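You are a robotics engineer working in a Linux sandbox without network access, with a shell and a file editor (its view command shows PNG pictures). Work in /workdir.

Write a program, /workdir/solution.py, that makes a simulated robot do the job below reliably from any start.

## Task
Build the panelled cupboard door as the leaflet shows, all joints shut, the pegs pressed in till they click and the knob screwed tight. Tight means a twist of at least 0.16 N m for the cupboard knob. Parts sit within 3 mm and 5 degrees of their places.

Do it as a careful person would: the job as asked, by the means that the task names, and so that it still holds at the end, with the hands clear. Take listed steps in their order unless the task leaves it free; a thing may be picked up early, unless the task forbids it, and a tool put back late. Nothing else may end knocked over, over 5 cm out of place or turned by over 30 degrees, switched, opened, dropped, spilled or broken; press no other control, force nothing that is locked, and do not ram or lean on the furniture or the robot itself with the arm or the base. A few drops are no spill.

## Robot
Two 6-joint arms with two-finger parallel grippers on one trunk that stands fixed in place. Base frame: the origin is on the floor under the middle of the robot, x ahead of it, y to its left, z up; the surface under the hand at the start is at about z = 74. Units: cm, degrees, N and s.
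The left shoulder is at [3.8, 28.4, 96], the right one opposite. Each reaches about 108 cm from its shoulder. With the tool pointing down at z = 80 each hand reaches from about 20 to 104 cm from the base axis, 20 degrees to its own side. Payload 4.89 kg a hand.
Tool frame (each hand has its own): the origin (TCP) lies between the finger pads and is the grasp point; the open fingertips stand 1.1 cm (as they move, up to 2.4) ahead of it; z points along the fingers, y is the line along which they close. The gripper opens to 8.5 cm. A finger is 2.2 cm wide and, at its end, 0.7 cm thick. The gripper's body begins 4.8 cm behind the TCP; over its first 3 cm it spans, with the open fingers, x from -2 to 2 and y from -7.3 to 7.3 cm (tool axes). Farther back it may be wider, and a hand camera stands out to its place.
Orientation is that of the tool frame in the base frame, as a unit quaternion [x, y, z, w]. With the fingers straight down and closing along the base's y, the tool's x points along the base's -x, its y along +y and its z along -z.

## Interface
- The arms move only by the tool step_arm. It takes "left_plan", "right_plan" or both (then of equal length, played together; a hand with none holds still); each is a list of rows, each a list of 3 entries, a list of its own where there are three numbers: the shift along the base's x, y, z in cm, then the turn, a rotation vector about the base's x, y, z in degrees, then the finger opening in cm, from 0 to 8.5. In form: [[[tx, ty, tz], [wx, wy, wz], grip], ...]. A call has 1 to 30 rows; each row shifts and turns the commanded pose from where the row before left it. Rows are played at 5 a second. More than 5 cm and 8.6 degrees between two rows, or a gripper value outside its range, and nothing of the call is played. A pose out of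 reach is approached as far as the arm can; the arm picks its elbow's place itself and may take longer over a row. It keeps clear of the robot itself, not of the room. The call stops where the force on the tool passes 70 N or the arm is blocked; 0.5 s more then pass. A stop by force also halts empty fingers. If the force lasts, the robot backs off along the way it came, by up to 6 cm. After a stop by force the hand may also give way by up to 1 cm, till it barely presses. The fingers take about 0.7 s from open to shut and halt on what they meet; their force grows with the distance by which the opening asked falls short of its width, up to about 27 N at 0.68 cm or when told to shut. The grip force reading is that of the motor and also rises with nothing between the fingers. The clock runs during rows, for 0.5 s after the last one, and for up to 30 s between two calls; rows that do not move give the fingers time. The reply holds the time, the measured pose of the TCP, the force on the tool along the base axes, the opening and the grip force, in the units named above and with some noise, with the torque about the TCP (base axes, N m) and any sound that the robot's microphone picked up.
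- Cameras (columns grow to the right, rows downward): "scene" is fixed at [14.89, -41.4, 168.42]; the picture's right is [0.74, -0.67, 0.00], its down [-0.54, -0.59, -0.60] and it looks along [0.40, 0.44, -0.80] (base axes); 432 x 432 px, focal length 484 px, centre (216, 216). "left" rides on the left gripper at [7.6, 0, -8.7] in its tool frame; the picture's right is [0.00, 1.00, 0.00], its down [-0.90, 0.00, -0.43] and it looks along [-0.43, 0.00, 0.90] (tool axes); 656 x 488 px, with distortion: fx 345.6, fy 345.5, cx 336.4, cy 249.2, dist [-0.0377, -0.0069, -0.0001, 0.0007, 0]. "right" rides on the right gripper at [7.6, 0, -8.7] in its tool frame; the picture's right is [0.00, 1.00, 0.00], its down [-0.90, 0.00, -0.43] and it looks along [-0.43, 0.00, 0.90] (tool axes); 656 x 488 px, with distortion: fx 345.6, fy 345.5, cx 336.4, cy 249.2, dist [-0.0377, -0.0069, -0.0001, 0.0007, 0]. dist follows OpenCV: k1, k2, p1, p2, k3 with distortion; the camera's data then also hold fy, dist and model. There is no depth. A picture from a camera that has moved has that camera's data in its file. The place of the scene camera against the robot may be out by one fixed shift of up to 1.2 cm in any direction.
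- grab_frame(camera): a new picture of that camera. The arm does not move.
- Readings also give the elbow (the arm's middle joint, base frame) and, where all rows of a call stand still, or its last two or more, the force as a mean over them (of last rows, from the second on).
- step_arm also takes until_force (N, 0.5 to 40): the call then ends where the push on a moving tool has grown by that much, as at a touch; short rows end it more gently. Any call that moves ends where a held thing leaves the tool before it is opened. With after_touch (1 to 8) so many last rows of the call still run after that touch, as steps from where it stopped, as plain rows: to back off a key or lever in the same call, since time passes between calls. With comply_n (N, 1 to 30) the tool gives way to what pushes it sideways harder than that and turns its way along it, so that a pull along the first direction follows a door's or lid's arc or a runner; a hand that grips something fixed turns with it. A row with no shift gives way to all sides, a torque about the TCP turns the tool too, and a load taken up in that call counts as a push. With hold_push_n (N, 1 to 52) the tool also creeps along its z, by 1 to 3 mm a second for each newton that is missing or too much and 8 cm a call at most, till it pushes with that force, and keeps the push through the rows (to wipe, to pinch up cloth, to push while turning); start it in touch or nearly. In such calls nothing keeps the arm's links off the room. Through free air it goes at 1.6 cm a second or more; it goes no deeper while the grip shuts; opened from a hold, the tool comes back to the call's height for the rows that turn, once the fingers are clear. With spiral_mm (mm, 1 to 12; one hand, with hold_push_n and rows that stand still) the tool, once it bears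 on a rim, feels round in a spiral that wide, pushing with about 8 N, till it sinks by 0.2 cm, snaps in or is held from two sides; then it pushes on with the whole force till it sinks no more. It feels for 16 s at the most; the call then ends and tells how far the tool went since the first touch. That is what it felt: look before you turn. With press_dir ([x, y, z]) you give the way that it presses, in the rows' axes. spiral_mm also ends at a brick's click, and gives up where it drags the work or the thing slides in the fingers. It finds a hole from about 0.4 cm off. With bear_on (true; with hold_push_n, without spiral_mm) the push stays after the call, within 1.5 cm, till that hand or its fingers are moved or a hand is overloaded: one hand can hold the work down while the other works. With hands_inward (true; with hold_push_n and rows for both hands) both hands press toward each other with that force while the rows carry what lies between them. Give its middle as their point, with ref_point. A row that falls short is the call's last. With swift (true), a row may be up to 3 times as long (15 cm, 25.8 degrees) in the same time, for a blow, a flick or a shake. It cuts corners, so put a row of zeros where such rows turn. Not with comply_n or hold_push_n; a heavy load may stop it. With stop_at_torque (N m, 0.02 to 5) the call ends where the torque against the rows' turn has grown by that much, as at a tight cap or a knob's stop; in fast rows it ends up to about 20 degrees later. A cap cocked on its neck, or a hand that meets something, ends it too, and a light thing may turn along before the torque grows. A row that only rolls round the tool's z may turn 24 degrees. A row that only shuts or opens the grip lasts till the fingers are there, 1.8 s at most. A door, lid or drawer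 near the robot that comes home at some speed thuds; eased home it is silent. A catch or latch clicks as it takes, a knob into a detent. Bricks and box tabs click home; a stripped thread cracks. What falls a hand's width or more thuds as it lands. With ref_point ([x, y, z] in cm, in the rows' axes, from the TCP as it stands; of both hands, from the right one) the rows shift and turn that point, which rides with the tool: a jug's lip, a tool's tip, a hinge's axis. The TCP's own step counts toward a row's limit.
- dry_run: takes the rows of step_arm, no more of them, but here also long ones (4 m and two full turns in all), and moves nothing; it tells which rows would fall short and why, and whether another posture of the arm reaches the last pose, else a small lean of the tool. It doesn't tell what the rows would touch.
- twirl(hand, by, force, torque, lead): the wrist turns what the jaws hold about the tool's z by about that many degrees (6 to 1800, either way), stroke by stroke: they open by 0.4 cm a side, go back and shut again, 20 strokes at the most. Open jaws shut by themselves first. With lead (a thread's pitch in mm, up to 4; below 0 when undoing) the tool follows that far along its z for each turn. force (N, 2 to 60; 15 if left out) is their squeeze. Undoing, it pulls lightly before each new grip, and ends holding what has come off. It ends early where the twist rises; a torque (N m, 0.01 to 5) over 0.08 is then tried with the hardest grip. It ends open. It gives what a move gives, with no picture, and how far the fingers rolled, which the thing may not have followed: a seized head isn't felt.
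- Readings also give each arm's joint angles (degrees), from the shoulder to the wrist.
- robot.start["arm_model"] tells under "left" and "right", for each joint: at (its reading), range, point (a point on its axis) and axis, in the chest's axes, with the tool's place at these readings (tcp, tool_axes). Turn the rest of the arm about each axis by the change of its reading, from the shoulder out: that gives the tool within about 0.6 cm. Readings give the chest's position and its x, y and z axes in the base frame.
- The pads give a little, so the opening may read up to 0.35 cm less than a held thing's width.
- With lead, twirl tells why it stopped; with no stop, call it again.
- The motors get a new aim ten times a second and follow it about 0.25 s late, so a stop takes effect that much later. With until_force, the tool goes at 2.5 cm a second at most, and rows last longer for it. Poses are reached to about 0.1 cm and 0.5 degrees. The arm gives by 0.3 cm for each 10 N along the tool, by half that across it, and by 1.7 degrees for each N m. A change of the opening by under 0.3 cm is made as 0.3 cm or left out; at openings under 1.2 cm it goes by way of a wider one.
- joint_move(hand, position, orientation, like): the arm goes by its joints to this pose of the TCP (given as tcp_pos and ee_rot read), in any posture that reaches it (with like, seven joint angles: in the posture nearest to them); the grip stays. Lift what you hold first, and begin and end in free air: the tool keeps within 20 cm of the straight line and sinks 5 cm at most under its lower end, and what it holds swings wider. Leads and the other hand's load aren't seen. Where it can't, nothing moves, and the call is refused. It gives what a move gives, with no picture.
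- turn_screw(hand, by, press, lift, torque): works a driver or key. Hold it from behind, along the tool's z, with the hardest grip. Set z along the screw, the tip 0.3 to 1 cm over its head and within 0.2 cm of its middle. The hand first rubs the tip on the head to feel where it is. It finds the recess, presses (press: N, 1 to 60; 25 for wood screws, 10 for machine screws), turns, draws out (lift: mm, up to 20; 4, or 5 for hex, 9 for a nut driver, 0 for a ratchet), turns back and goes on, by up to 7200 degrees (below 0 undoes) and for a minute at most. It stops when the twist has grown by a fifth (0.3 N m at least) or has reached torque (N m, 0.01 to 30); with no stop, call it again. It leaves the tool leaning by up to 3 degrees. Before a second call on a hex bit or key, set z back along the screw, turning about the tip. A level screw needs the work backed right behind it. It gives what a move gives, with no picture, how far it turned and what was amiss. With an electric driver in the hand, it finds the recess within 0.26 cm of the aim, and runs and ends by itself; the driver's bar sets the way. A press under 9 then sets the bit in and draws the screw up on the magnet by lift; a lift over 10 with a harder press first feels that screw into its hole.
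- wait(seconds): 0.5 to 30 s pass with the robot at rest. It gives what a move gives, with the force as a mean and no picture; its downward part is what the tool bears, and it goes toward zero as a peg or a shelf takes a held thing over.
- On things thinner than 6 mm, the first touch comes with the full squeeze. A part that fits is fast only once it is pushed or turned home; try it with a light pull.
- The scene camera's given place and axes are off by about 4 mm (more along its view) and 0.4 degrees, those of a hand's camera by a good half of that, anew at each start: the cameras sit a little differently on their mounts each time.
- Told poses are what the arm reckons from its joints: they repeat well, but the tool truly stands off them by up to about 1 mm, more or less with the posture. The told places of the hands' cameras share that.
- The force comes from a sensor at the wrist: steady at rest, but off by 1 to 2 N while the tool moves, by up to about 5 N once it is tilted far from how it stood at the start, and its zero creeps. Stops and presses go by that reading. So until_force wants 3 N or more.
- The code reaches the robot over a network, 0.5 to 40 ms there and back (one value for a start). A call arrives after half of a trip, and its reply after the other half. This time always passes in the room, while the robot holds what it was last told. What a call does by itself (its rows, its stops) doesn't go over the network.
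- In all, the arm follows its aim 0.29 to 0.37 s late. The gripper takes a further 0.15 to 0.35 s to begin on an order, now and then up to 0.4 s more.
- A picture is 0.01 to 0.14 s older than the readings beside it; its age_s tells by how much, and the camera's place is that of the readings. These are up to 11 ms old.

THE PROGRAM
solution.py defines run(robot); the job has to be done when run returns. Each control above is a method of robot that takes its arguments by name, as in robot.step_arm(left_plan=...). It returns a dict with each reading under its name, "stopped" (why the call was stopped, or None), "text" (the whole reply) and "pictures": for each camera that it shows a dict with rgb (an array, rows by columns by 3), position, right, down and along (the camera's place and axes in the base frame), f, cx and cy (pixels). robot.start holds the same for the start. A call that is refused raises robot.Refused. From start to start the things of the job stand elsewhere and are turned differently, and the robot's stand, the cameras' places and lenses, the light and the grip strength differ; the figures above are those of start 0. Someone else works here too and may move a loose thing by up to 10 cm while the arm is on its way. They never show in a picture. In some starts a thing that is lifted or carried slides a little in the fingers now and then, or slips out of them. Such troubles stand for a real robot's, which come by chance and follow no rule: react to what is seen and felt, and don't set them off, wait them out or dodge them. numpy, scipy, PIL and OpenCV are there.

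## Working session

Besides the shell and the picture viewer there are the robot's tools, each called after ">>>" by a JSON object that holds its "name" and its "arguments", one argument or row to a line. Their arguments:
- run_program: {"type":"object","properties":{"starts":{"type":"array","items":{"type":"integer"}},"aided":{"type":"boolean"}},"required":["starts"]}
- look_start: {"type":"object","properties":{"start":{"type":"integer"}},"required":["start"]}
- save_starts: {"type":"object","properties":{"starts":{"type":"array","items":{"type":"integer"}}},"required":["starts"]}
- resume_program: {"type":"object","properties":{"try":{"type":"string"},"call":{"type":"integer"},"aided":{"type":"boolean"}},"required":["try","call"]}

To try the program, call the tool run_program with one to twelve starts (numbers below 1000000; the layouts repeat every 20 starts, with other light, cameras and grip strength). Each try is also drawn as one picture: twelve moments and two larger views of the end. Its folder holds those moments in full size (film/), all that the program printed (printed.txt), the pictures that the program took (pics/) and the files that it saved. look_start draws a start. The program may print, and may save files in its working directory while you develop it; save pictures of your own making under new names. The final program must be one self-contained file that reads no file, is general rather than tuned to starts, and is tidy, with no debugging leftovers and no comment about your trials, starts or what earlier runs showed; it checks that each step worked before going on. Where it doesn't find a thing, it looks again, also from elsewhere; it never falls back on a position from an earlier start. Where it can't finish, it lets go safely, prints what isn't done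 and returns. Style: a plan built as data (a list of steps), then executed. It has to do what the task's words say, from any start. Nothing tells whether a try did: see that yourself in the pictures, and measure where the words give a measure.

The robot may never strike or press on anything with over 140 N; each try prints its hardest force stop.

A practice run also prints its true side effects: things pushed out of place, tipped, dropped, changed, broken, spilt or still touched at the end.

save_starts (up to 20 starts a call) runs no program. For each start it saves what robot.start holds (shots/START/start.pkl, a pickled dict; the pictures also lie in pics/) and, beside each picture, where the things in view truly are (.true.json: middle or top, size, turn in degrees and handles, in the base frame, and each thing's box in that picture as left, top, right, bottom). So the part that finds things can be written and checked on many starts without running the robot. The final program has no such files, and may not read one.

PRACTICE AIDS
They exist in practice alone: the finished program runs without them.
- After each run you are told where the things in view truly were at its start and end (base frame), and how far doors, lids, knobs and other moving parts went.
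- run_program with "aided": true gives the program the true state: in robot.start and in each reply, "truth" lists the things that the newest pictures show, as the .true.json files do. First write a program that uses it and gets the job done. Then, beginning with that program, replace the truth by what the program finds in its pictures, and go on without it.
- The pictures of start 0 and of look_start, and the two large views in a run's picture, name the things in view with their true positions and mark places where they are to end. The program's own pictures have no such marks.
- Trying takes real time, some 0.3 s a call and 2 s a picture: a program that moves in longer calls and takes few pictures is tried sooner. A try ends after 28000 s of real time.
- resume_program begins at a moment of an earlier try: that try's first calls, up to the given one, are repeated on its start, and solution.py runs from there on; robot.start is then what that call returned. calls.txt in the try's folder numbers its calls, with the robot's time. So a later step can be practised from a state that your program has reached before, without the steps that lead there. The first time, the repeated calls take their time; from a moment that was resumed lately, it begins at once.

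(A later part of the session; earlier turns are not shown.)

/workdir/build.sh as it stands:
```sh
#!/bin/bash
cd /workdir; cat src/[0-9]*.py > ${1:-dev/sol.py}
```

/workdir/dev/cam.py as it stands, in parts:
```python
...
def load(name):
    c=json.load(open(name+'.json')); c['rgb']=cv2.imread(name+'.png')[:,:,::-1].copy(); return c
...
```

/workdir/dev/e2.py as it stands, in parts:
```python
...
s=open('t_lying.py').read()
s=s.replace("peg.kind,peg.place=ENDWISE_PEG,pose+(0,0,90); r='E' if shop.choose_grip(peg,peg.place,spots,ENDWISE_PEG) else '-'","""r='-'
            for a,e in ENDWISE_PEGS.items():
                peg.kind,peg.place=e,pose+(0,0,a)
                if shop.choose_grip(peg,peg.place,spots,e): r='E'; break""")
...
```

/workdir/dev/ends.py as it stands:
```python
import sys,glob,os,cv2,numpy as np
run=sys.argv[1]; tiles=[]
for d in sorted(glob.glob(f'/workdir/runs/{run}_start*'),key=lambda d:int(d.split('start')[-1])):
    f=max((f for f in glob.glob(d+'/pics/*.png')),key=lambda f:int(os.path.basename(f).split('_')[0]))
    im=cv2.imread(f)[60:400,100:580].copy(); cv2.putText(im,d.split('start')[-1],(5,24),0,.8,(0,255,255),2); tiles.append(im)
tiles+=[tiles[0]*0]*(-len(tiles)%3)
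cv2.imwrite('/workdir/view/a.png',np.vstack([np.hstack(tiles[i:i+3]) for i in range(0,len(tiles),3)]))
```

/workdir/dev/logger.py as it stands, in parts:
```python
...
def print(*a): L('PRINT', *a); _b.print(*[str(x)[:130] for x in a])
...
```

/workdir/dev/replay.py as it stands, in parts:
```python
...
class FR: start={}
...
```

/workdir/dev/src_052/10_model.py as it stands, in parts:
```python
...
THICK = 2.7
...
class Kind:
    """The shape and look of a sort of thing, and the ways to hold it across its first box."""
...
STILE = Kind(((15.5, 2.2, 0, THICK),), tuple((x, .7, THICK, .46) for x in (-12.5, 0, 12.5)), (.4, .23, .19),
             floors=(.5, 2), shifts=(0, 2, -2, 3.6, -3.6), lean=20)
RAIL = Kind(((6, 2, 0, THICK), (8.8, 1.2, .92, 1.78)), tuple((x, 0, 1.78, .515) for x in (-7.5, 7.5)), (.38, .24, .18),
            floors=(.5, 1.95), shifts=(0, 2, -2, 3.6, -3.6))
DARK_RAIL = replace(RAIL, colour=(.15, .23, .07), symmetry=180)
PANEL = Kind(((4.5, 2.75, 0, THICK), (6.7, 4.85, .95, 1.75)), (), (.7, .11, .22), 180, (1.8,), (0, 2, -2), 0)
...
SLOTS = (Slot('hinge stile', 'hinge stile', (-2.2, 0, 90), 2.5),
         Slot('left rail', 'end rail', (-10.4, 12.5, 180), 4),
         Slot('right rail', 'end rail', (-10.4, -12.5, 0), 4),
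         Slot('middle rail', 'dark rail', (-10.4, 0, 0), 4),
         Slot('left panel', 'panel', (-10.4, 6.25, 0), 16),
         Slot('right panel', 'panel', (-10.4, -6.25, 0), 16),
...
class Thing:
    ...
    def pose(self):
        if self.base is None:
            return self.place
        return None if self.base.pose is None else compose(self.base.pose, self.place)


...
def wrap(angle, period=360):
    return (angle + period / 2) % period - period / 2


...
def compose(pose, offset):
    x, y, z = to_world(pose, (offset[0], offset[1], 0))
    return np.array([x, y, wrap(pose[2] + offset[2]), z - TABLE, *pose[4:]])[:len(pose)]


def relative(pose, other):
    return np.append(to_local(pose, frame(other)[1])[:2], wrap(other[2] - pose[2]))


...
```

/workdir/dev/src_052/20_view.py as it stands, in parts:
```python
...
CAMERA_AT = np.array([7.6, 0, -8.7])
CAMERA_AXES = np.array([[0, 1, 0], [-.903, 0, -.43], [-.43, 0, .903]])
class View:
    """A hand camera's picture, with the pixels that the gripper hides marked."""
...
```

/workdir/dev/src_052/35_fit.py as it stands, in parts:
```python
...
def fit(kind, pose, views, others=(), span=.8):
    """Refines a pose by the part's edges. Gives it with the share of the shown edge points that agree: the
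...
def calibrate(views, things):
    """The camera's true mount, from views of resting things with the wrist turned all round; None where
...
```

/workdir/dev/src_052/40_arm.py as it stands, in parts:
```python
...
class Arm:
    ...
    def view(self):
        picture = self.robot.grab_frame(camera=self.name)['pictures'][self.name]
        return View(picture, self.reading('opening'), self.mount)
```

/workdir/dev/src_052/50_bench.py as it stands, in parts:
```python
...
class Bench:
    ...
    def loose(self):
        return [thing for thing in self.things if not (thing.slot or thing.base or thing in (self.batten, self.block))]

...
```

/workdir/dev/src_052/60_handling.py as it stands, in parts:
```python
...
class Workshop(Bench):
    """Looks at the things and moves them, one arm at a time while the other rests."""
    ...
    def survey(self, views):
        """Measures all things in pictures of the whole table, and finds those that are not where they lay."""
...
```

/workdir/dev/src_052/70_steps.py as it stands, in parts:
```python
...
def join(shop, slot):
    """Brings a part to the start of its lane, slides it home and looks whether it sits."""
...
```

View /workdir/view/a.png

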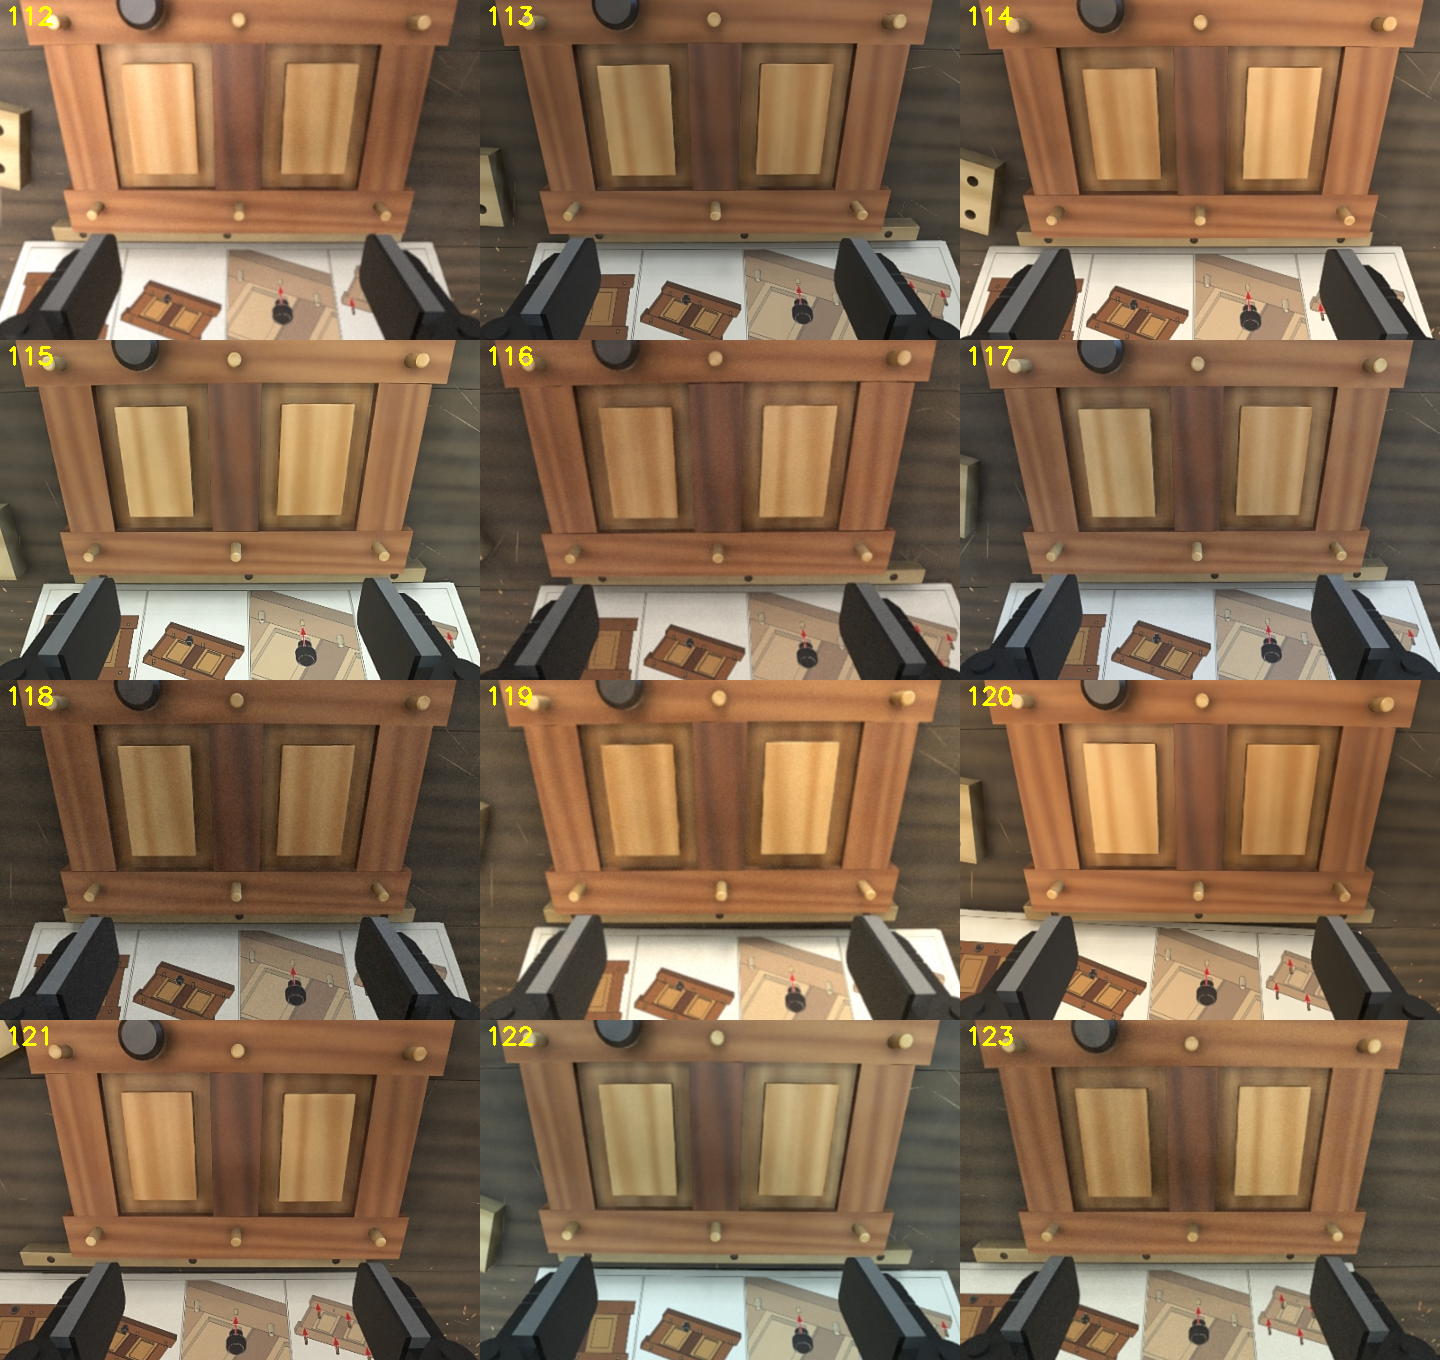

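>>> {"name": "run_program", "arguments": {
  "starts": [124,125,126,127,128,129,130,131]
}}

```text
start 124: the program ran to its end; ended at 1109 s after 520 calls; force stops 0; side effects: none; picture: runs/054_start124/film.png
truly, at the start (base frame, cm): hinge stile middle [77.8, 9.7, 75.3], turned -91.0 degrees; knob stile middle [71.5, -27.9, 75.9], turned 10.0 degrees; end rail middle [62.5, 15.1, 75.3], turned 71.0 degrees; dark middle rail middle [70.4, 30.6, 75.3], turned 4.0 degrees; end rail middle [59.8, 53.5, 75.3], turned -122.0 degrees; raised panel middle [82.0, 47.5, 75.3], turned -97.0 degrees; raised panel middle [64.4, -1.9, 75.3], turned 78.0 degrees; joint peg middle [68.6, -12.4, 76.9], turned -86.0 degrees; joint peg middle [68.9, -16.0, 76.9], turned -86.0 degrees; joint peg middle [69.2, -19.5, 76.9], turned -86.0 degrees; joint peg middle [72.2, -12.1, 76.9], turned -86.0 degrees; joint peg middle [72.5, -15.7, 76.9], turned -86.0 degrees; joint peg middle [72.7, -19.3, 76.9], turned -86.0 degrees; cupboard knob middle [53.6, -17.3, 75.6], turned 33.0 degrees; joint peg block middle [70.7, -15.8, 75.0], turned -86.0 degrees; door leaflet middle [94.5, 12.3, 87.3], turned -89.0 degrees
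truly, at the end (base frame, cm): hinge stile middle [79.5, 9.6, 75.3], turned -90.0 degrees; knob stile middle [63.1, 9.6, 75.9], turned 90.0 degrees; end rail middle [71.3, 22.1, 75.3], turned 90.0 degrees; dark middle rail middle [71.3, 9.7, 75.3], turned 90.0 degrees; end rail middle [71.3, -2.8, 75.3], turned -90.0 degrees; raised panel middle [71.4, 3.5, 75.3], turned -90.0 degrees; raised panel middle [71.3, 15.8, 75.3], turned 90.0 degrees; joint peg middle [78.8, 9.6, 76.5], turned -46.0 degrees; joint peg middle [63.8, 22.1, 76.5], turned -106.0 degrees; joint peg middle [63.8, 9.6, 76.5], turned -60.0 degrees; joint peg middle [78.8, 22.1, 76.5], turned -45.0 degrees; joint peg middle [78.8, -2.9, 76.5], turned -79.0 degrees; joint peg middle [63.8, -2.9, 76.5], turned -60.0 degrees; cupboard knob middle [62.9, 3.4, 78.3], turned 54.0 degrees
right rail: the fingers met something on their way down to the end rail
The door is built.

start 125: the program ran to its end; ended at 1029 s after 506 calls; force stops 0; side effects: none; picture: runs/054_start125/film.png
truly, at the start (base frame, cm): hinge stile middle [69.4, -3.0, 75.3], turned -90.0 degrees; knob stile middle [62.3, -44.6, 75.9], turned -174.0 degrees; end rail middle [50.8, 10.2, 75.3], turned 52.0 degrees; dark middle rail middle [55.9, 30.0, 75.3], turned -89.0 degrees; end rail middle [49.7, 38.8, 75.3], turned 74.0 degrees; raised panel middle [54.9, -8.6, 75.3], turned 57.0 degrees; raised panel middle [47.0, -27.6, 75.3], turned 166.0 degrees; joint peg middle [57.3, -29.4, 76.9], turned -55.0 degrees; joint peg middle [59.4, -32.3, 76.9], turned -55.0 degrees; joint peg middle [61.4, -35.3, 76.9], turned -55.0 degrees; joint peg middle [60.3, -27.3, 76.9], turned -55.0 degrees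; joint peg middle [62.4, -30.3, 76.9], turned -55.0 degrees; joint peg middle [64.4, -33.2, 76.9], turned -55.0 degrees; cupboard knob middle [75.6, -28.5, 75.6], turned -130.0 degrees; joint peg block middle [60.9, -31.3, 75.0], turned -55.0 degrees; door leaflet middle [83.9, -3.0, 87.3], turned -90.0 degrees
truly, at the end (base frame, cm): hinge stile middle [69.5, -3.2, 75.3], turned -90.0 degrees; knob stile middle [53.1, -3.2, 75.9], turned 90.0 degrees; end rail middle [61.3, 9.3, 75.3], turned 90.0 degrees; dark middle rail middle [61.3, -3.2, 75.3], turned -90.0 degrees; end rail middle [61.3, -15.7, 75.3], turned -90.0 degrees; raised panel middle [61.4, -9.5, 75.3], turned 90.0 degrees; raised panel middle [61.4, 3.0, 75.3], turned 90.0 degrees; joint peg middle [68.8, -15.7, 76.5], turned -15.0 degrees; joint peg middle [53.8, 9.3, 76.5], turned 0.0 degrees; joint peg middle [53.8, -15.7, 76.5], turned -30.0 degrees; cupboard knob middle [52.9, -9.5, 78.3], turned -170.0 degrees; joint peg block middle [60.9, -31.3, 75.0], turned -55.0 degrees
The door is built.

start 126: the program ran to its end; ended at 1091 s after 495 calls; force stops 0; side effects: none; picture: runs/054_start126/film.png
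truly, at the start (base frame, cm): hinge stile middle [78.4, 8.8, 75.3], turned -92.0 degrees; knob stile middle [70.0, -26.2, 75.9], turned -176.0 degrees; end rail middle [63.0, 24.7, 75.3], turned 171.0 degrees; dark middle rail middle [54.0, 28.8, 75.3], turned -176.0 degrees; end rail middle [58.5, 53.5, 75.3], turned -62.0 degrees; raised panel middle [83.8, 45.9, 75.3], turned 49.0 degrees; raised panel middle [56.7, -1.2, 75.3], turned 149.0 degrees; joint peg middle [73.4, -11.2, 76.9], turned -92.0 degrees; joint peg middle [73.3, -14.8, 76.9], turned -92.0 degrees; joint peg middle [73.2, -18.4, 76.9], turned -92.0 degrees; joint peg middle [77.0, -11.3, 76.9], turned -92.0 degrees; joint peg middle [76.9, -14.9, 76.9], turned -92.0 degrees; joint peg middle [76.8, -18.5, 76.9], turned -92.0 degrees; cupboard knob middle [64.5, 12.5, 75.6], turned -179.0 degrees; joint peg block middle [75.1, -14.9, 75.0], turned -92.0 degrees
truly, at the end (base frame, cm): hinge stile middle [79.5, 9.2, 75.3], turned -90.0 degrees; knob stile middle [63.1, 9.3, 75.9], turned 90.0 degrees; end rail middle [71.3, 21.7, 75.3], turned 90.0 degrees; dark middle rail middle [71.3, 9.2, 75.3], turned -90.0 degrees; end rail middle [71.3, -3.3, 75.3], turned -90.0 degrees; raised panel middle [71.3, 2.9, 75.3], turned 90.0 degrees; raised panel middle [71.4, 15.5, 75.3], turned 91.0 degrees; joint peg middle [78.8, 9.2, 76.5], turned -47.0 degrees; joint peg middle [63.8, 21.8, 76.5], turned -105.0 degrees; joint peg middle [63.8, 9.3, 76.5], turned -75.0 degrees; joint peg middle [78.8, 21.7, 76.5], turned -90.0 degrees; joint peg middle [78.8, -3.3, 76.5], turned -74.0 degrees; joint peg middle [63.8, -3.2, 76.5], turned -88.0 degrees; cupboard knob middle [62.9, 3.0, 78.3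], turned 177.0 degrees
right rail: stopped in row 4 (right hand): the held thing left the tool; the commanded pose is now the measured one
The door is built.

start 127: the program ran to its end; ended at 1034 s after 506 calls; force stops 0; side effects: none; picture: runs/054_start127/film.png
truly, at the start (base frame, cm): hinge stile middle [82.1, 4.9, 75.3], turned -91.0 degrees; knob stile middle [71.3, -42.8, 75.9], turned -176.0 degrees; end rail middle [73.9, 36.5, 75.3], turned -83.0 degrees; dark middle rail middle [65.9, 26.6, 75.3], turned 68.0 degrees; end rail middle [67.3, 9.1, 75.3], turned 51.0 degrees; raised panel middle [93.9, 40.4, 75.3], turned 175.0 degrees; raised panel middle [66.0, -27.9, 75.3], turned -15.0 degrees; joint peg middle [79.3, -16.3, 76.9], turned -84.0 degrees; joint peg middle [79.7, -19.9, 76.9], turned -84.0 degrees; joint peg middle [80.1, -23.5, 76.9], turned -84.0 degrees; joint peg middle [82.9, -15.9, 76.9], turned -84.0 degrees; joint peg middle [83.3, -19.5, 76.9], turned -84.0 degrees; joint peg middle [83.6, -23.1, 76.9], turned -84.0 degrees; cupboard knob middle [71.2, -2.4, 75.6], turned 166.0 degrees; joint peg block middle [81.5, -19.7, 75.0], turned -84.0 degrees
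truly, at the end (base frame, cm): hinge stile middle [84.5, 4.9, 75.3], turned -90.0 degrees; knob stile middle [68.1, 4.9, 75.9], turned 90.0 degrees; end rail middle [76.3, -7.6, 75.3], turned -90.0 degrees; dark middle rail middle [76.3, 4.9, 75.3], turned 90.0 degrees; end rail middle [76.3, 17.4, 75.3], turned 90.0 degrees; raised panel middle [76.4, -1.3, 75.3], turned 90.0 degrees; raised panel middle [76.3, 11.2, 75.3], turned -90.0 degrees; joint peg middle [83.8, 17.4, 76.5], turned -74.0 degrees; joint peg middle [83.8, -7.6, 76.5], turned -74.0 degrees; joint peg middle [68.8, -7.6, 76.5], turned -73.0 degrees; cupboard knob middle [67.9, -1.4, 78.3], turned 178.0 degrees
middle rail: the fingers met something on their way down to the dark rail
The door is built.

start 128: the program ran to its end; ended at 1157 s after 534 calls; force stops 0; side effects: none; picture: runs/054_start128/film.png
truly, at the start (base frame, cm): hinge stile middle [58.6, 3.3, 75.3], turned -178.0 degrees; knob stile middle [59.6, -42.1, 75.9], turned 175.0 degrees; end rail middle [55.0, 17.6, 75.3], turned -143.0 degrees; dark middle rail middle [55.1, 30.7, 75.3], turned 85.0 degrees; end rail middle [58.8, 45.9, 75.3], turned 116.0 degrees; raised panel middle [82.2, 35.0, 75.3], turned -45.0 degrees; raised panel middle [54.0, -28.6, 75.3], turned 88.0 degrees; joint peg middle [71.9, -22.4, 76.9], turned -115.0 degrees; joint peg middle [70.4, -25.7, 76.9], turned -115.0 degrees; joint peg middle [68.9, -29.0, 76.9], turned -115.0 degrees; joint peg middle [75.2, -23.9, 76.9], turned -115.0 degrees; joint peg middle [73.7, -27.2, 76.9], turned -115.0 degrees; joint peg middle [72.2, -30.5, 76.9], turned -115.0 degrees; cupboard knob middle [49.8, -11.0, 75.6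], turned -148.0 degrees; joint peg block middle [72.0, -26.4, 75.0], turned -115.0 degrees; door leaflet middle [88.9, 2.0, 87.3], turned -90.0 degrees
truly, at the end (base frame, cm): hinge stile middle [74.5, 2.4, 75.3], turned -90.0 degrees; knob stile middle [58.1, 2.4, 75.9], turned 90.0 degrees; end rail middle [66.3, 14.8, 75.3], turned 90.0 degrees; dark middle rail middle [66.3, 2.3, 75.3], turned 90.0 degrees; end rail middle [66.3, -10.1, 75.3], turned -90.0 degrees; raised panel middle [66.4, -3.8, 75.3], turned -90.0 degrees; raised panel middle [66.2, 8.6, 75.3], turned 90.0 degrees; joint peg middle [73.8, 14.9, 76.5], turned -60.0 degrees; joint peg middle [73.8, -10.1, 76.5], turned -76.0 degrees; joint peg middle [58.8, 2.4, 76.5], turned -90.0 degrees; joint peg middle [73.8, 2.4, 76.5], turned -120.0 degrees; joint peg middle [58.8, 14.9, 76.5], turned -119.0 degrees; joint peg middle [58.8, -10.1, 76.5], turned -105.0 degrees; cupboard knob middle [57.9, -3.9, 78.3], turned -134.0 degrees; joint peg block middle [72.0, -26.4, 75.0], turned -115.0 degrees
left panel: the fingers met something on their way down to the panel
knob stile: stopped in row 4 (right hand): the held thing left the tool; the commanded pose is now the measured one
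The door is built.

start 129: the program ran to its end; ended at 1106 s after 533 calls; force stops 0; side effects: none; picture: runs/054_start129/film.png
truly, at the start (base frame, cm): hinge stile middle [83.9, 6.4, 75.3], turned -90.0 degrees; knob stile middle [82.5, -35.0, 75.9], turned -166.0 degrees; end rail middle [64.8, 16.0, 75.3], turned 95.0 degrees; dark middle rail middle [67.4, 26.9, 75.3], turned 101.0 degrees; end rail middle [64.1, 36.5, 75.3], turned -92.0 degrees; raised panel middle [83.2, 40.5, 75.3], turned -56.0 degrees; raised panel middle [63.0, -7.1, 75.3], turned 74.0 degrees; joint peg middle [75.3, -13.3, 76.9], turned -91.0 degrees; joint peg middle [75.2, -16.9, 76.9], turned -91.0 degrees; joint peg middle [75.2, -20.5, 76.9], turned -91.0 degrees; joint peg middle [78.9, -13.4, 76.9], turned -91.0 degrees; joint peg middle [78.8, -17.0, 76.9], turned -91.0 degrees; joint peg middle [78.8, -20.6, 76.9], turned -91.0 degrees; cupboard knob middle [74.4, -4.3, 75.6], turned 1.0 degrees; joint peg block middle [77.0, -17.0, 75.0], turned -91.0 degrees
truly, at the end (base frame, cm): hinge stile middle [84.5, 7.7, 75.3], turned -90.0 degrees; knob stile middle [68.1, 7.7, 75.9], turned 90.0 degrees; end rail middle [76.3, 20.2, 75.3], turned 90.0 degrees; dark middle rail middle [76.3, 7.7, 75.3], turned 90.0 degrees; end rail middle [76.3, -4.8, 75.3], turned -90.0 degrees; raised panel middle [76.4, 1.3, 75.3], turned -90.0 degrees; raised panel middle [76.2, 13.7, 75.3], turned 90.0 degrees; joint peg middle [83.8, 7.7, 76.5], turned -47.0 degrees; joint peg middle [83.8, 20.2, 76.5], turned -57.0 degrees; joint peg middle [83.8, -4.8, 76.5], turned -75.0 degrees; cupboard knob middle [67.9, 1.4, 78.3], turned 18.0 degrees
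right panel: the fingers met something on their way down to the panel
The door is built.

start 130: the program ran to its end; ended at 1005 s after 480 calls; force stops 0; side effects: none; picture: runs/054_start130/film.png
truly, at the start (base frame, cm): hinge stile middle [61.1, 10.3, 75.3], turned 176.0 degrees; knob stile middle [67.1, -36.4, 75.9], turned -176.0 degrees; end rail middle [55.9, 20.5, 75.3], turned 89.0 degrees; dark middle rail middle [59.4, 47.2, 75.3], turned 92.0 degrees; end rail middle [62.2, 35.6, 75.3], turned -126.0 degrees; raised panel middle [84.8, 32.6, 75.3], turned 43.0 degrees; raised panel middle [67.1, -3.8, 75.3], turned -17.0 degrees; joint peg middle [64.3, -21.7, 76.9], turned -100.0 degrees; joint peg middle [63.7, -25.2, 76.9], turned -100.0 degrees; joint peg middle [63.1, -28.8, 76.9], turned -100.0 degrees; joint peg middle [67.9, -22.3, 76.9], turned -100.0 degrees; joint peg middle [67.2, -25.9, 76.9], turned -100.0 degrees; joint peg middle [66.6, -29.4, 76.9], turned -100.0 degrees; cupboard knob middle [53.2, -22.9, 75.6], turned -11.0 degrees; joint peg block middle [65.5, -25.6, 75.0], turned -100.0 degrees
truly, at the end (base frame, cm): hinge stile middle [74.5, 1.7, 75.3], turned -90.0 degrees; knob stile middle [58.1, 1.7, 75.9], turned 90.0 degrees; end rail middle [66.3, 14.2, 75.3], turned 90.0 degrees; dark middle rail middle [66.3, 1.7, 75.3], turned 90.0 degrees; end rail middle [66.3, -10.8, 75.3], turned -90.0 degrees; raised panel middle [66.3, -4.6, 75.3], turned 90.0 degrees; raised panel middle [66.3, 7.9, 75.3], turned 90.0 degrees; joint peg middle [73.8, 1.7, 76.5], turned -121.0 degrees; joint peg middle [58.8, 14.2, 76.5], turned -120.0 degrees; joint peg middle [73.8, 14.2, 76.5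], turned -60.0 degrees; joint peg middle [73.8, -10.8, 76.5], turned -76.0 degrees; joint peg middle [58.8, -10.8, 76.5], turned -90.0 degrees; cupboard knob middle [57.9, -4.6, 78.3], turned 20.0 degrees; joint peg block middle [65.4, -25.6, 75.0], turned -100.0 degrees
The door is built.

start 131: the program ran to its end; ended at 936 s after 435 calls; force stops 0; side effects: none; picture: runs/054_start131/film.png
truly, at the start (base frame, cm): hinge stile middle [73.3, -8.2, 75.3], turned -94.0 degrees; knob stile middle [61.1, -47.3, 75.9], turned 176.0 degrees; end rail middle [52.6, 18.0, 75.3], turned 101.0 degrees; dark middle rail middle [51.9, 31.2, 75.3], turned -70.0 degrees; end rail middle [51.9, 4.4, 75.3], turned 56.0 degrees; raised panel middle [74.0, 24.6, 75.3], turned 49.0 degrees; raised panel middle [53.2, -36.3, 75.3], turned -86.0 degrees; joint peg middle [66.1, -32.5, 76.9], turned -84.0 degrees; joint peg middle [66.5, -36.1, 76.9], turned -84.0 degrees; joint peg middle [66.8, -39.7, 76.9], turned -84.0 degrees; joint peg middle [69.7, -32.2, 76.9], turned -84.0 degrees; joint peg middle [70.0, -35.7, 76.9], turned -84.0 degrees; joint peg middle [70.4, -39.3, 76.9], turned -84.0 degrees; cupboard knob middle [65.5, -10.3, 75.6], turned 18.0 degrees; joint peg block middle [68.2, -35.9, 75.0], turned -84.0 degrees; door leaflet middle [88.9, -8.0, 87.3], turned -90.0 degrees
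truly, at the end (base frame, cm): hinge stile middle [74.5, -8.4, 75.3], turned -90.0 degrees; knob stile middle [58.1, -8.5, 75.9], turned 90.0 degrees; end rail middle [66.3, -20.9, 75.3], turned -90.0 degrees; dark middle rail middle [66.3, -8.4, 75.3], turned -90.0 degrees; end rail middle [66.3, 4.1, 75.3], turned 90.0 degrees; raised panel middle [66.4, -14.6, 75.3], turned 90.0 degrees; raised panel middle [66.3, -2.1, 75.3], turned -90.0 degrees; joint peg middle [73.8, -8.4, 76.5], turned -15.0 degrees; joint peg middle [58.8, 4.0, 76.5], turned 0.0 degrees; joint peg middle [58.8, -8.5, 76.5], turned -59.0 degrees; joint peg middle [73.8, 4.1, 76.5], turned -59.0 degrees; joint peg middle [73.8, -20.9, 76.5], turned -90.0 degrees; joint peg middle [58.8, -21.0, 76.5], turned -60.0 degrees; cupboard knob middle [57.9, -14.7, 78.3], turned 15.0 degrees; joint peg block middle [68.2, -35.9, 75.0], turned -84.0 degrees
The door is built.
```

```bash
cd /workdir; ls runs/053_start112/pics/*.png | xargs -n1 basename | tr '\n' ' '; echo; grep grab runs/053_start112/calls.txt | awk '{printf "%s:%s ", $1,$2}'; ls runs/053_start112/film
```

```text
000_left.png 000_right.png 000_scene.png 005_right.png 007_right.png 009_right.png 012_right.png 015_left.png 018_left.png 020_left.png 022_left.png 025_left.png 027_left.png 029_left.png 032_left.png 035_left.png 037_left.png 039_left.png 042_left.png 046_right.png 049_right.png 051_right.png 054_right.png 056_right.png 059_right.png 061_right.png 063_right.png 067_right.png 069_right.png 071_right.png 074_right.png 077_left.png 080_left.png 082_left.png 084_left.png 087_left.png 100_left.png 102_left.png 115_left.png 118_left.png 120_left.png 133_left.png 135_left.png 148_left.png 151_right.png 154_right.png 164_right.png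 166_right.png 168_right.png 170_right.png 173_left.png 176_left.png 178_left.png 180_left.png 183_left.png 185_left.png 187_left.png 189_left.png 210_left.png 212_left.png 214_left.png 216_left.png 220_right.png 222_right.png 224_right.png 226_right.png 237_left.png 240_left.png 242_left.png 244_left.png 247_right.png 249_right.png 251_right.png 253_right.png 256_right.png 259_left.png 261_left.png 263_left.png 276_left.png 280_right.png 293_right.png 296_left.png 309_left.png 311_left.png 321_left.png 323_left.png 334_left.png 336_left.png 338_left.png 349_left.png 351_left.png 362_left.png 364_left.png 377_left.png 380_right.png 391_right.png 393_right.png 395_right.png 407_left.png 409_left.png 421_left.png 434_left.png 437_right.png 447_right.png 449_right.png 452_right.png 467_right.png 468_right.png 481_right.png 484_left.png 492_left.png 505_right.png 511_right.png 526_right.png 532_right.png 543_right.png 550_right.png 565_right.png 573_right.png 584_right.png 590_right.png 605_left.png 607_left.png 613_left.png 657_left.png 670_left.png 681_left.png 
4:8.1 6:10.1 8:12.8 10:14.8 13:19.6 15:21.6 17:24.2 19:26.1 21:40.9 23:44.3 25:45.9 27:49.3 29:52.9 31:56.3 33:57.9 35:61.3 38:69.2 40:72.8 42:74.7 44:78.0 46:81.7 48:85.1 50:86.7 52:90.0 54:95.2 56:97.2 58:99.9 60:101.9 63:106.6 65:108.6 67:111.2 69:113.2 71:120.7 82:138.1 84:141.6 95:162.6 97:166.4 99:170.9 110:191.6 112:193.4 123:210.6 126:218.9 128:222.5 137:235.9 139:237.9 141:240.6 143:242.6 146:247.6 148:249.6 150:252.6 152:254.5 154:262.9 156:266.4 158:272.4 160:276.6 178:313.7 180:315.6 182:318.3 184:320.3 187:325.4 189:327.4 191:330.0 193:332.0 203:365.6 205:367.6 207:370.2 209:372.2 212:377.3 214:379.3 216:382.0 218:384.0 220:403.2 223:412.1 225:418.2 227:422.7 239:445.7 242:455.3 254:475.0 257:483.6 269:516.0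 271:519.6 280:534.9 282:537.2 292:555.6 294:557.7 296:559.7 307:577.8 309:581.2 319:599.7 321:601.1 333:626.3 336:633.9 346:652.8 348:656.0 350:657.8 362:680.0 364:682.2 375:699.0 387:726.3 390:734.1 400:754.5 402:759.4 404:762.9 419:792.4 420:792.6 432:817.1 435:827.6 443:840.6 455:866.3 461:876.4 475:911.9 481:921.3 492:940.6 498:951.4 513:985.9 520:997.2 531:1015.9 537:1025.5 551:1055.9 553:1059.4 559:1071.2 599:1301.7 612:1326.7 623:1349.9 00_0s.png
01_53s.png
02_90s.png
03_158s.png
04_222s.png
05_309s.png
06_451s.png
07_616s.png
08_804s.png
09_993s.png
10_1170s.png
11_1355s.png
```

```bash
cd /workdir; python3 dev/ends.py 054; ./build.sh; cd dev; cat > t_final.py <<'E'
from replay import *
runs=sorted([d for r in sys.argv[1:] for d in glob.glob(f'/workdir/runs/{r}_start*')],key=lambda d:int(d.split('start')[-1]))
kinds={'hinge stile':STILE,'knob stile':STILE,'end rail':RAIL,'dark rail':DARK_RAIL,'panel':PANEL}
BODY=Kind(((6,2,0,THICK),)); FIELD=Kind(((4.5,2.75,1.75,THICK),))
for d in runs:
    f=max(glob.glob(d+'/pics/*.png'),key=lambda f:int(os.path.basename(f).split('_')[0]))
    v=View(load(f[:-4]),8.5,np.zeros(6))
    tcp=v.position-np.linalg.lstsq(CAMERA_AXES,v.axes,rcond=None)[0].T@CAMERA_AT
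    ax=np.linalg.lstsq(CAMERA_AXES,v.axes,rcond=None)[0].T
    c=tcp+ax@(1.9,0,19); door=compose((c[0],c[1],np.degrees(np.arctan2(-ax[0,1],ax[1,1]))),(12,0,0))
    things=[(kinds[s.part],compose(door,s.place)) for s in SLOTS]
    got={}
    for i in (0,6,4,5):
        k=FIELD if i in (4,5) else STILE
        got[i]=fit(k,things[i][1],[v],[t for j,t in enumerate(things) if j!=i] if k is STILE else [],.5)
    h,k=got[0][0],got[6][0]; mid=np.array([*(h[:2]+k[:2])/2,wrap(h[2]-90)/2+wrap(k[2]+90)/2]); gap=np.linalg.norm(h[:2]-k[:2])
    offs=[relative(mid,got[i][0])-(0,y,0) for i,y in ((4,6.25),(5,-6.25))]
    print(d.split('start')[-1],'stiles %.2f apart, %.1f deg'%(gap,wrap(h[2]-k[2],180)),'panels',[f'{np.hypot(*o[:2]):.2f} ({o[0]:+.2f},{o[1]:+.2f}) {wrap(o[2],180):+.1f}' for o in offs],[round(float(g[1]),2) for g in got.values()])
E
OMP_NUM_THREADS=1 python3 t_final.py 053 054
```

```text
112 stiles 16.19 apart, -0.1 deg panels ['0.25 (+0.04,+0.24) +0.6', '0.14 (+0.10,+0.10) +0.3'] [0.33, 0.32, 0.59, 0.57]
113 stiles 16.19 apart, 0.0 deg panels ['0.20 (+0.08,+0.19) -0.2', '0.29 (+0.12,+0.27) +0.3'] [0.24, 0.27, 0.59, 0.59]
114 stiles 16.51 apart, -0.2 deg panels ['0.07 (+0.05,-0.05) +0.2', '0.10 (+0.10,-0.04) -0.1'] [0.36, 0.31, 0.84, 0.89]
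115 stiles 16.30 apart, -0.2 deg panels ['0.06 (+0.06,-0.00) -0.1', '0.22 (+0.18,-0.13) -0.2'] [0.41, 0.57, 0.68, 0.59]
116 stiles 16.52 apart, -0.2 deg panels ['0.21 (+0.19,+0.09) -0.3', '0.22 (+0.19,+0.12) -0.5'] [0.4, 0.52, 0.89, 0.89]
117 stiles 16.80 apart, 0.0 deg panels ['0.49 (-0.29,-0.39) -0.2', '0.40 (-0.14,-0.37) -0.1'] [0.22, 0.25, 0.59, 0.59]
118 stiles 16.25 apart, 0.0 deg panels ['0.13 (+0.11,-0.08) +0.1', '0.13 (+0.12,-0.04) -0.1'] [0.2, 0.38, 0.59, 0.59]
119 stiles 17.24 apart, -0.3 deg panels ['0.49 (-0.48,-0.12) +0.2', '0.37 (-0.37,-0.04) +0.0'] [0.41, 0.52, 0.89, 0.74]
120 stiles 16.93 apart, -0.4 deg panels ['0.50 (-0.40,+0.29) +0.4', '0.42 (-0.33,+0.26) -0.3'] [0.35, 0.26, 0.59, 0.59]
121 stiles 16.04 apart, 0.0 deg panels ['0.18 (+0.09,+0.15) +0.6', '0.08 (+0.07,+0.04) +0.1'] [0.33, 0.39, 0.59, 0.59]
122 stiles 17.36 apart, -0.2 deg panels ['0.46 (-0.42,+0.17) -0.3', '0.37 (-0.35,+0.09) +0.2'] [0.4, 0.54, 0.62, 0.89]
123 stiles 16.11 apart, 0.1 deg panels ['0.10 (+0.06,-0.07) +0.1', '0.28 (+0.21,-0.18) -0.4'] [0.27, 0.29, 0.59, 0.59]
124 stiles 16.66 apart, -0.1 deg panels ['0.02 (+0.02,+0.01) +0.0', '0.10 (+0.10,-0.00) +0.2'] [0.28, 0.3, 0.89, 0.89]
125 stiles 16.24 apart, 0.2 deg panels ['0.18 (+0.14,+0.12) +0.3', '0.15 (+0.15,+0.04) -0.1'] [0.2, 0.29, 0.59, 0.59]
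126 stiles 16.86 apart, -0.1 deg panels ['0.40 (-0.29,-0.26) +0.6', '0.54 (-0.29,-0.46) -0.3'] [0.22, 0.42, 0.59, 0.59]
127 stiles 16.55 apart, -0.1 deg panels ['0.07 (+0.00,-0.07) +0.3', '0.31 (+0.14,-0.28) +0.0'] [0.33, 0.36, 0.89, 0.89]
128 stiles 16.27 apart, -0.2 deg panels ['0.00 (+0.00,+0.00) +0.6', '0.18 (+0.18,-0.01) +0.1'] [0.41, 0.5, 0.62, 0.59]
129 stiles 16.54 apart, -0.1 deg panels ['0.33 (-0.09,-0.32) -0.0', '0.43 (+0.07,-0.42) -0.4'] [0.29, 0.28, 0.89, 0.89]
130 stiles 16.38 apart, -0.1 deg panels ['0.06 (-0.03,+0.04) +0.3', '0.05 (+0.02,-0.04) +0.1'] [0.39, 0.44, 0.81, 0.89]
131 stiles 16.39 apart, 0.0 deg panels ['0.21 (+0.08,+0.19) -0.3', '0.15 (+0.15,-0.01) +0.1'] [0.47, 0.58, 0.78, 0.72]
```

View /workdir/view/a.png

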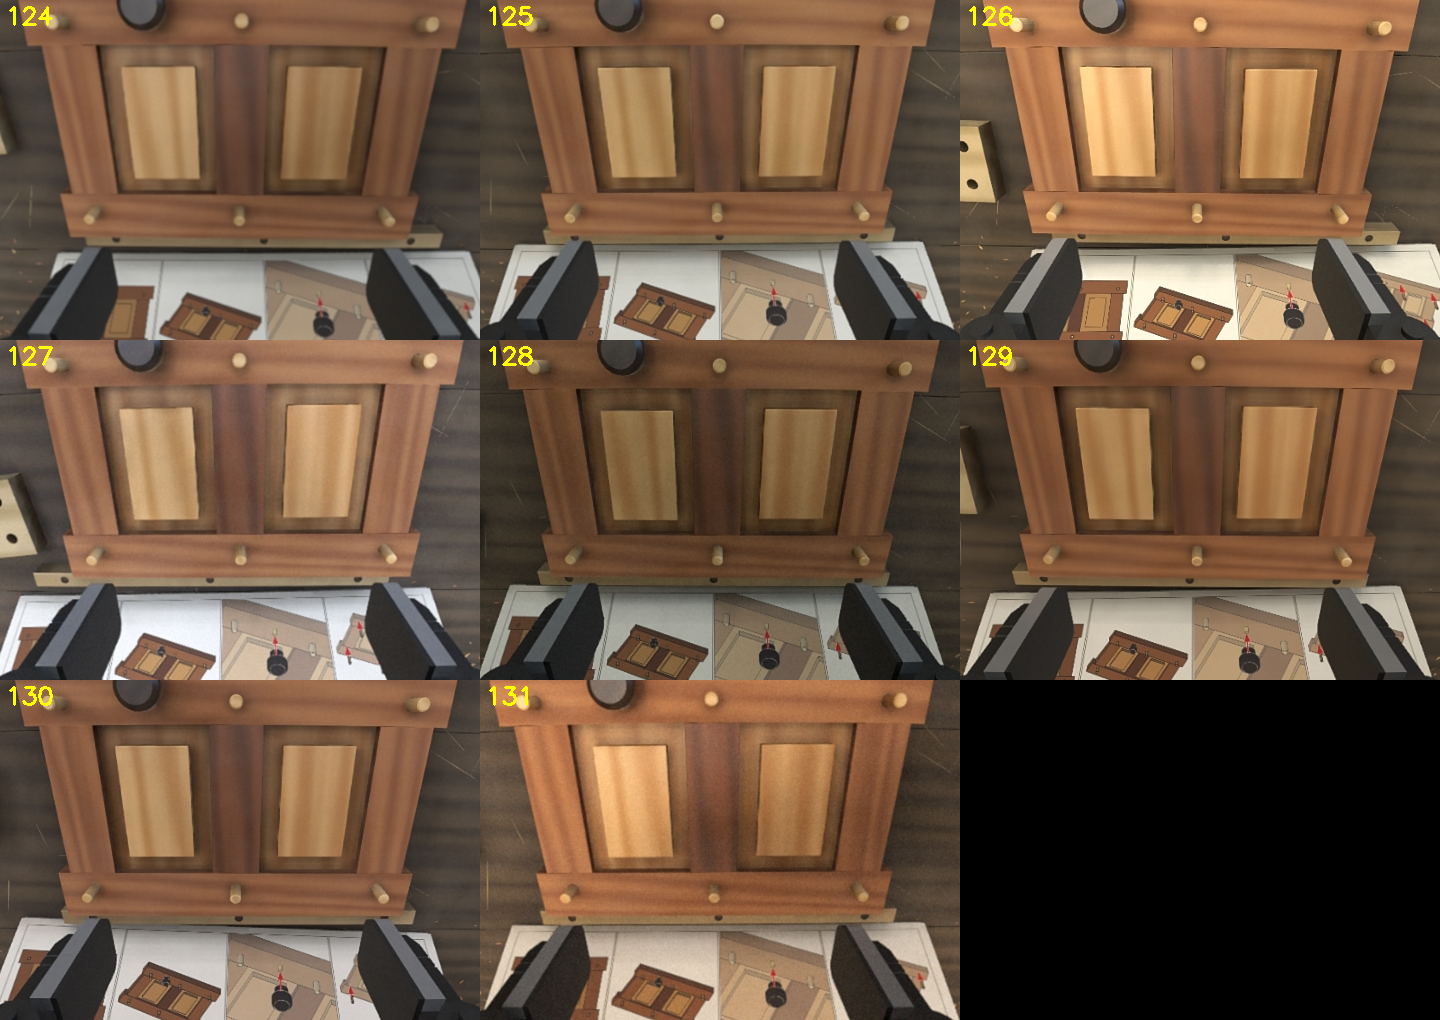

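```bash
cd /workdir/dev; cat > t_final.py <<'E'
from replay import *
from multiprocessing import Pool
kinds={'hinge stile':STILE,'knob stile':STILE,'end rail':RAIL,'dark rail':DARK_RAIL,'panel':PANEL}
FIELD=Kind(((4.5,2.75,1.75,THICK),))
def one(d):
    fs=sorted((f for f in glob.glob(d+'/pics/*.png') if '/000_' not in f),key=lambda f:int(os.path.basename(f).split('_')[0]))
    shop=Workshop(FR)
    def V(f,m=np.zeros(6)):
        class A: view=staticmethod(lambda:View(load(f[:-4]),8.5,m))
        return shop.view(A)
    shop.survey([V(f) for f in fs[:8]])
    hand=fs[-1].split('_')[-1]; cal=[V(f) for f in fs[8:24] if f.endswith(hand)]
    c=np.mean([v.position for v in cal],0)[:2]
    mount=calibrate(cal,[(t.kind,t.pose) for t in shop.loose() if t is not shop.knob and np.linalg.norm(t.pose[:2]-c)<22])
    v=View(load(fs[-1][:-4]),8.5,mount)
    ax=np.linalg.lstsq(CAMERA_AXES,v.told[1],rcond=None)[0].T
    c=v.told[0]-ax@CAMERA_AT+ax@(1.9,0,19); door=compose((c[0],c[1],np.degrees(np.arctan2(-ax[0,1],ax[1,1]))),(12,0,0))
    things=[(kinds[s.part],compose(door,s.place)) for s in SLOTS]
    got={i:fit(FIELD if i in (4,5) else STILE,things[i][1],[v],[t for j,t in enumerate(things) if j!=i] if i in (0,6) else [],.5) for i in (0,6,4,5)}
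    h,k=got[0][0],got[6][0]; mid=compose(h,(0,8.2,-90)); ks=relative(mid,k)-(-8.2,0,-90)
    offs=[relative(mid,got[i][0])-(0,y,0) for i,y in ((4,6.25),(5,-6.25))]
    return ' '.join(map(str,(d.split('start')[-1],'knob stile (%+.2f,%+.2f) %+.1f'%tuple(ks),'panels',[f'{np.hypot(*o[:2]):.2f} ({o[0]:+.2f},{o[1]:+.2f}) {wrap(o[2],180):+.1f}' for o in offs],[round(float(g[1]),2) for g in got.values()])))
if __name__=='__main__':
    runs=sorted([d for r in sys.argv[1:] for d in glob.glob(f'/workdir/runs/{r}_start*')],key=lambda d:int(d.split('start')[-1]))
    with Pool(2) as p:
        for l in p.imap(one,runs): print(l,flush=True)
E
OMP_NUM_THREADS=1 python3 t_final.py 053 054
```

```text
112 knob stile (-0.01,-0.08) +0.0 panels ['0.12 (-0.02,+0.12) +0.6', '0.10 (+0.04,-0.09) +0.3'] [0.49, 0.49, 0.86, 0.64]
113 knob stile (-0.06,+0.06) +0.0 panels ['0.13 (-0.03,+0.13) -0.1', '0.14 (+0.03,+0.14) +0.2'] [0.34, 0.41, 0.89, 0.89]
114 knob stile (-0.09,+0.17) +0.1 panels ['0.19 (-0.00,+0.19) +0.2', '0.22 (+0.06,+0.21) -0.0'] [0.33, 0.3, 0.83, 0.89]
115 knob stile (-0.07,+0.09) +0.1 panels ['0.06 (-0.01,+0.06) -0.0', '0.16 (+0.11,-0.12) -0.2'] [0.4, 0.35, 0.89, 0.89]
116 knob stile (-0.06,-0.06) +0.2 panels ['0.15 (+0.15,+0.03) -0.2', '0.20 (+0.18,+0.08) -0.3'] [0.41, 0.54, 0.89, 0.86]
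117 knob stile (+0.02,+0.09) -0.0 panels ['0.01 (+0.01,-0.01) -0.3', '0.17 (+0.16,-0.07) -0.1'] [0.43, 0.45, 0.69, 0.89]
118 knob stile (-0.08,-0.07) -0.0 panels ['0.02 (+0.01,-0.01) +0.1', '0.03 (+0.02,-0.02) -0.1'] [0.41, 0.29, 0.89, 0.89]
119 knob stile (+0.01,-0.09) +0.0 panels ['0.14 (+0.01,-0.14) +0.1', '0.13 (+0.08,-0.10) -0.1'] [0.31, 0.51, 0.89, 0.89]
120 knob stile (+0.02,+0.07) +0.1 panels ['0.14 (-0.04,+0.14) +0.3', '0.05 (+0.02,+0.04) -0.3'] [0.39, 0.54, 0.86, 0.83]
121 knob stile (-0.04,+0.04) +0.1 panels ['0.22 (-0.03,+0.22) +0.7', '0.03 (-0.03,+0.00) +0.2'] [0.55, 0.52, 0.79, 0.62]
122 knob stile (-0.07,+0.07) +0.2 panels ['0.28 (-0.01,+0.28) -0.1', '0.20 (+0.09,+0.18) +0.3'] [0.36, 0.31, 0.78, 0.89]
123 knob stile (-0.06,-0.03) +0.0 panels ['0.21 (-0.06,+0.20) +0.2', '0.11 (+0.10,+0.01) -0.4'] [0.28, 0.5, 0.89, 0.89]
124 knob stile (-0.03,+0.07) -0.0 panels ['0.04 (+0.01,+0.04) -0.0', '0.19 (+0.09,+0.16) +0.2'] [0.37, 0.43, 0.84, 0.89]
125 knob stile (-0.06,+0.10) -0.0 panels ['0.18 (+0.05,+0.17) +0.3', '0.07 (+0.06,+0.03) -0.1'] [0.4, 0.49, 0.89, 0.89]
126 knob stile (-0.00,+0.05) +0.1 panels ['0.10 (+0.01,+0.10) +0.7', '0.18 (+0.04,-0.18) -0.1'] [0.44, 0.45, 0.89, 0.81]
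127 knob stile (-0.07,-0.04) +0.1 panels ['0.04 (-0.04,+0.02) +0.3', '0.19 (+0.10,-0.16) +0.1'] [0.27, 0.31, 0.89, 0.89]
128 knob stile (-0.03,+0.02) +0.1 panels ['0.10 (-0.07,+0.06) +0.6', '0.11 (+0.11,+0.03) +0.1'] [0.45, 0.45, 0.89, 0.89]
129 knob stile (+0.04,-0.02) +0.0 panels ['0.19 (-0.06,-0.18) -0.2', '0.20 (+0.09,-0.18) -0.5'] [0.38, 0.45, 0.89, 0.78]
130 knob stile (+0.04,-0.04) +0.1 panels ['0.02 (-0.02,+0.02) +0.3', '0.08 (+0.04,-0.06) +0.1'] [0.38, 0.46, 0.81, 0.89]
131 knob stile (-0.01,-0.07) +0.0 panels ['0.16 (+0.07,+0.15) -0.2', '0.14 (+0.13,-0.06) +0.1'] [0.45, 0.55, 0.78, 0.67]
```

```bash
cd /workdir; python3 - <<'E'
import cv2,numpy as np
d='runs/053_start112/pics/'
fs=['151_right','154_right','164_right','183_left','185_left','187_left','189_left','210_left','212_left','237_left','240_left','256_right']
T=[]
for f in fs:
    im=cv2.resize(cv2.imread(d+f+'.png'),(492,366),interpolation=cv2.INTER_AREA); cv2.putText(im,f,(5,24),0,.7,(0,255,255),2); T.append(im)
cv2.imwrite('view/a.png',np.vstack([np.hstack(T[i:i+3]) for i in range(0,12,3)]))
E
sed -n 158,204p runs/053_start112/calls.txt | tr '\n' ';'; ls runs/053_start112/pics | sed -n 1,400p | grep -v -E "png$" | sed -n 50,75p | tr '\n' ' '
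```

```text
158 272.4 s grab_frame;159 276.6 s step_arm;160 276.6 s grab_frame;161 277.8 s step_arm;162 280.5 s step_arm;163 282.4 s step_arm;164 283.9 s step_arm;165 288.3 s step_arm;166 291.5 s step_arm;167 292.7 s step_arm;168 294.3 s step_arm;169 295.8 s step_arm;170 300.2 s step_arm;171 303.6 s step_arm;172 304.8 s step_arm;173 306.4 s step_arm;174 307.7 s step_arm;175 309.0 s step_arm;176 310.1 s step_arm;177 313.6 s step_arm;178 313.7 s grab_frame;179 315.6 s step_arm;180 315.6 s grab_frame;181 318.2 s step_arm;182 318.3 s grab_frame;183 320.2 s step_arm;184 320.3 s grab_frame;185 322.0 s step_arm;186 325.3 s step_arm;187 325.4 s grab_frame;188 327.3 s step_arm;189 327.4 s grab_frame;190 330.0 s step_arm;191 330.0 s grab_frame;192 332.0 s step_arm;193 332.0 s grab_frame;194 347.4 s step_arm;195 350.9 s step_arm;196 352.6 s step_arm;197 355.5 s step_arm;198 357.6 s step_arm;199 359.7 s step_arm;200 360.9 s step_arm;201 362.0 s step_arm;202 365.6 s step_arm;203 365.6 s grab_frame;204 367.6 s step_arm;170_right.json 173_left.json 176_left.json 178_left.json 180_left.json 183_left.json 185_left.json 187_left.json 189_left.json 210_left.json 212_left.json 214_left.json 216_left.json 220_right.json 222_right.json 224_right.json 226_right.json 237_left.json 240_left.json 242_left.json 244_left.json 247_right.json 249_right.json 251_right.json 253_right.json 256_right.json 
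```

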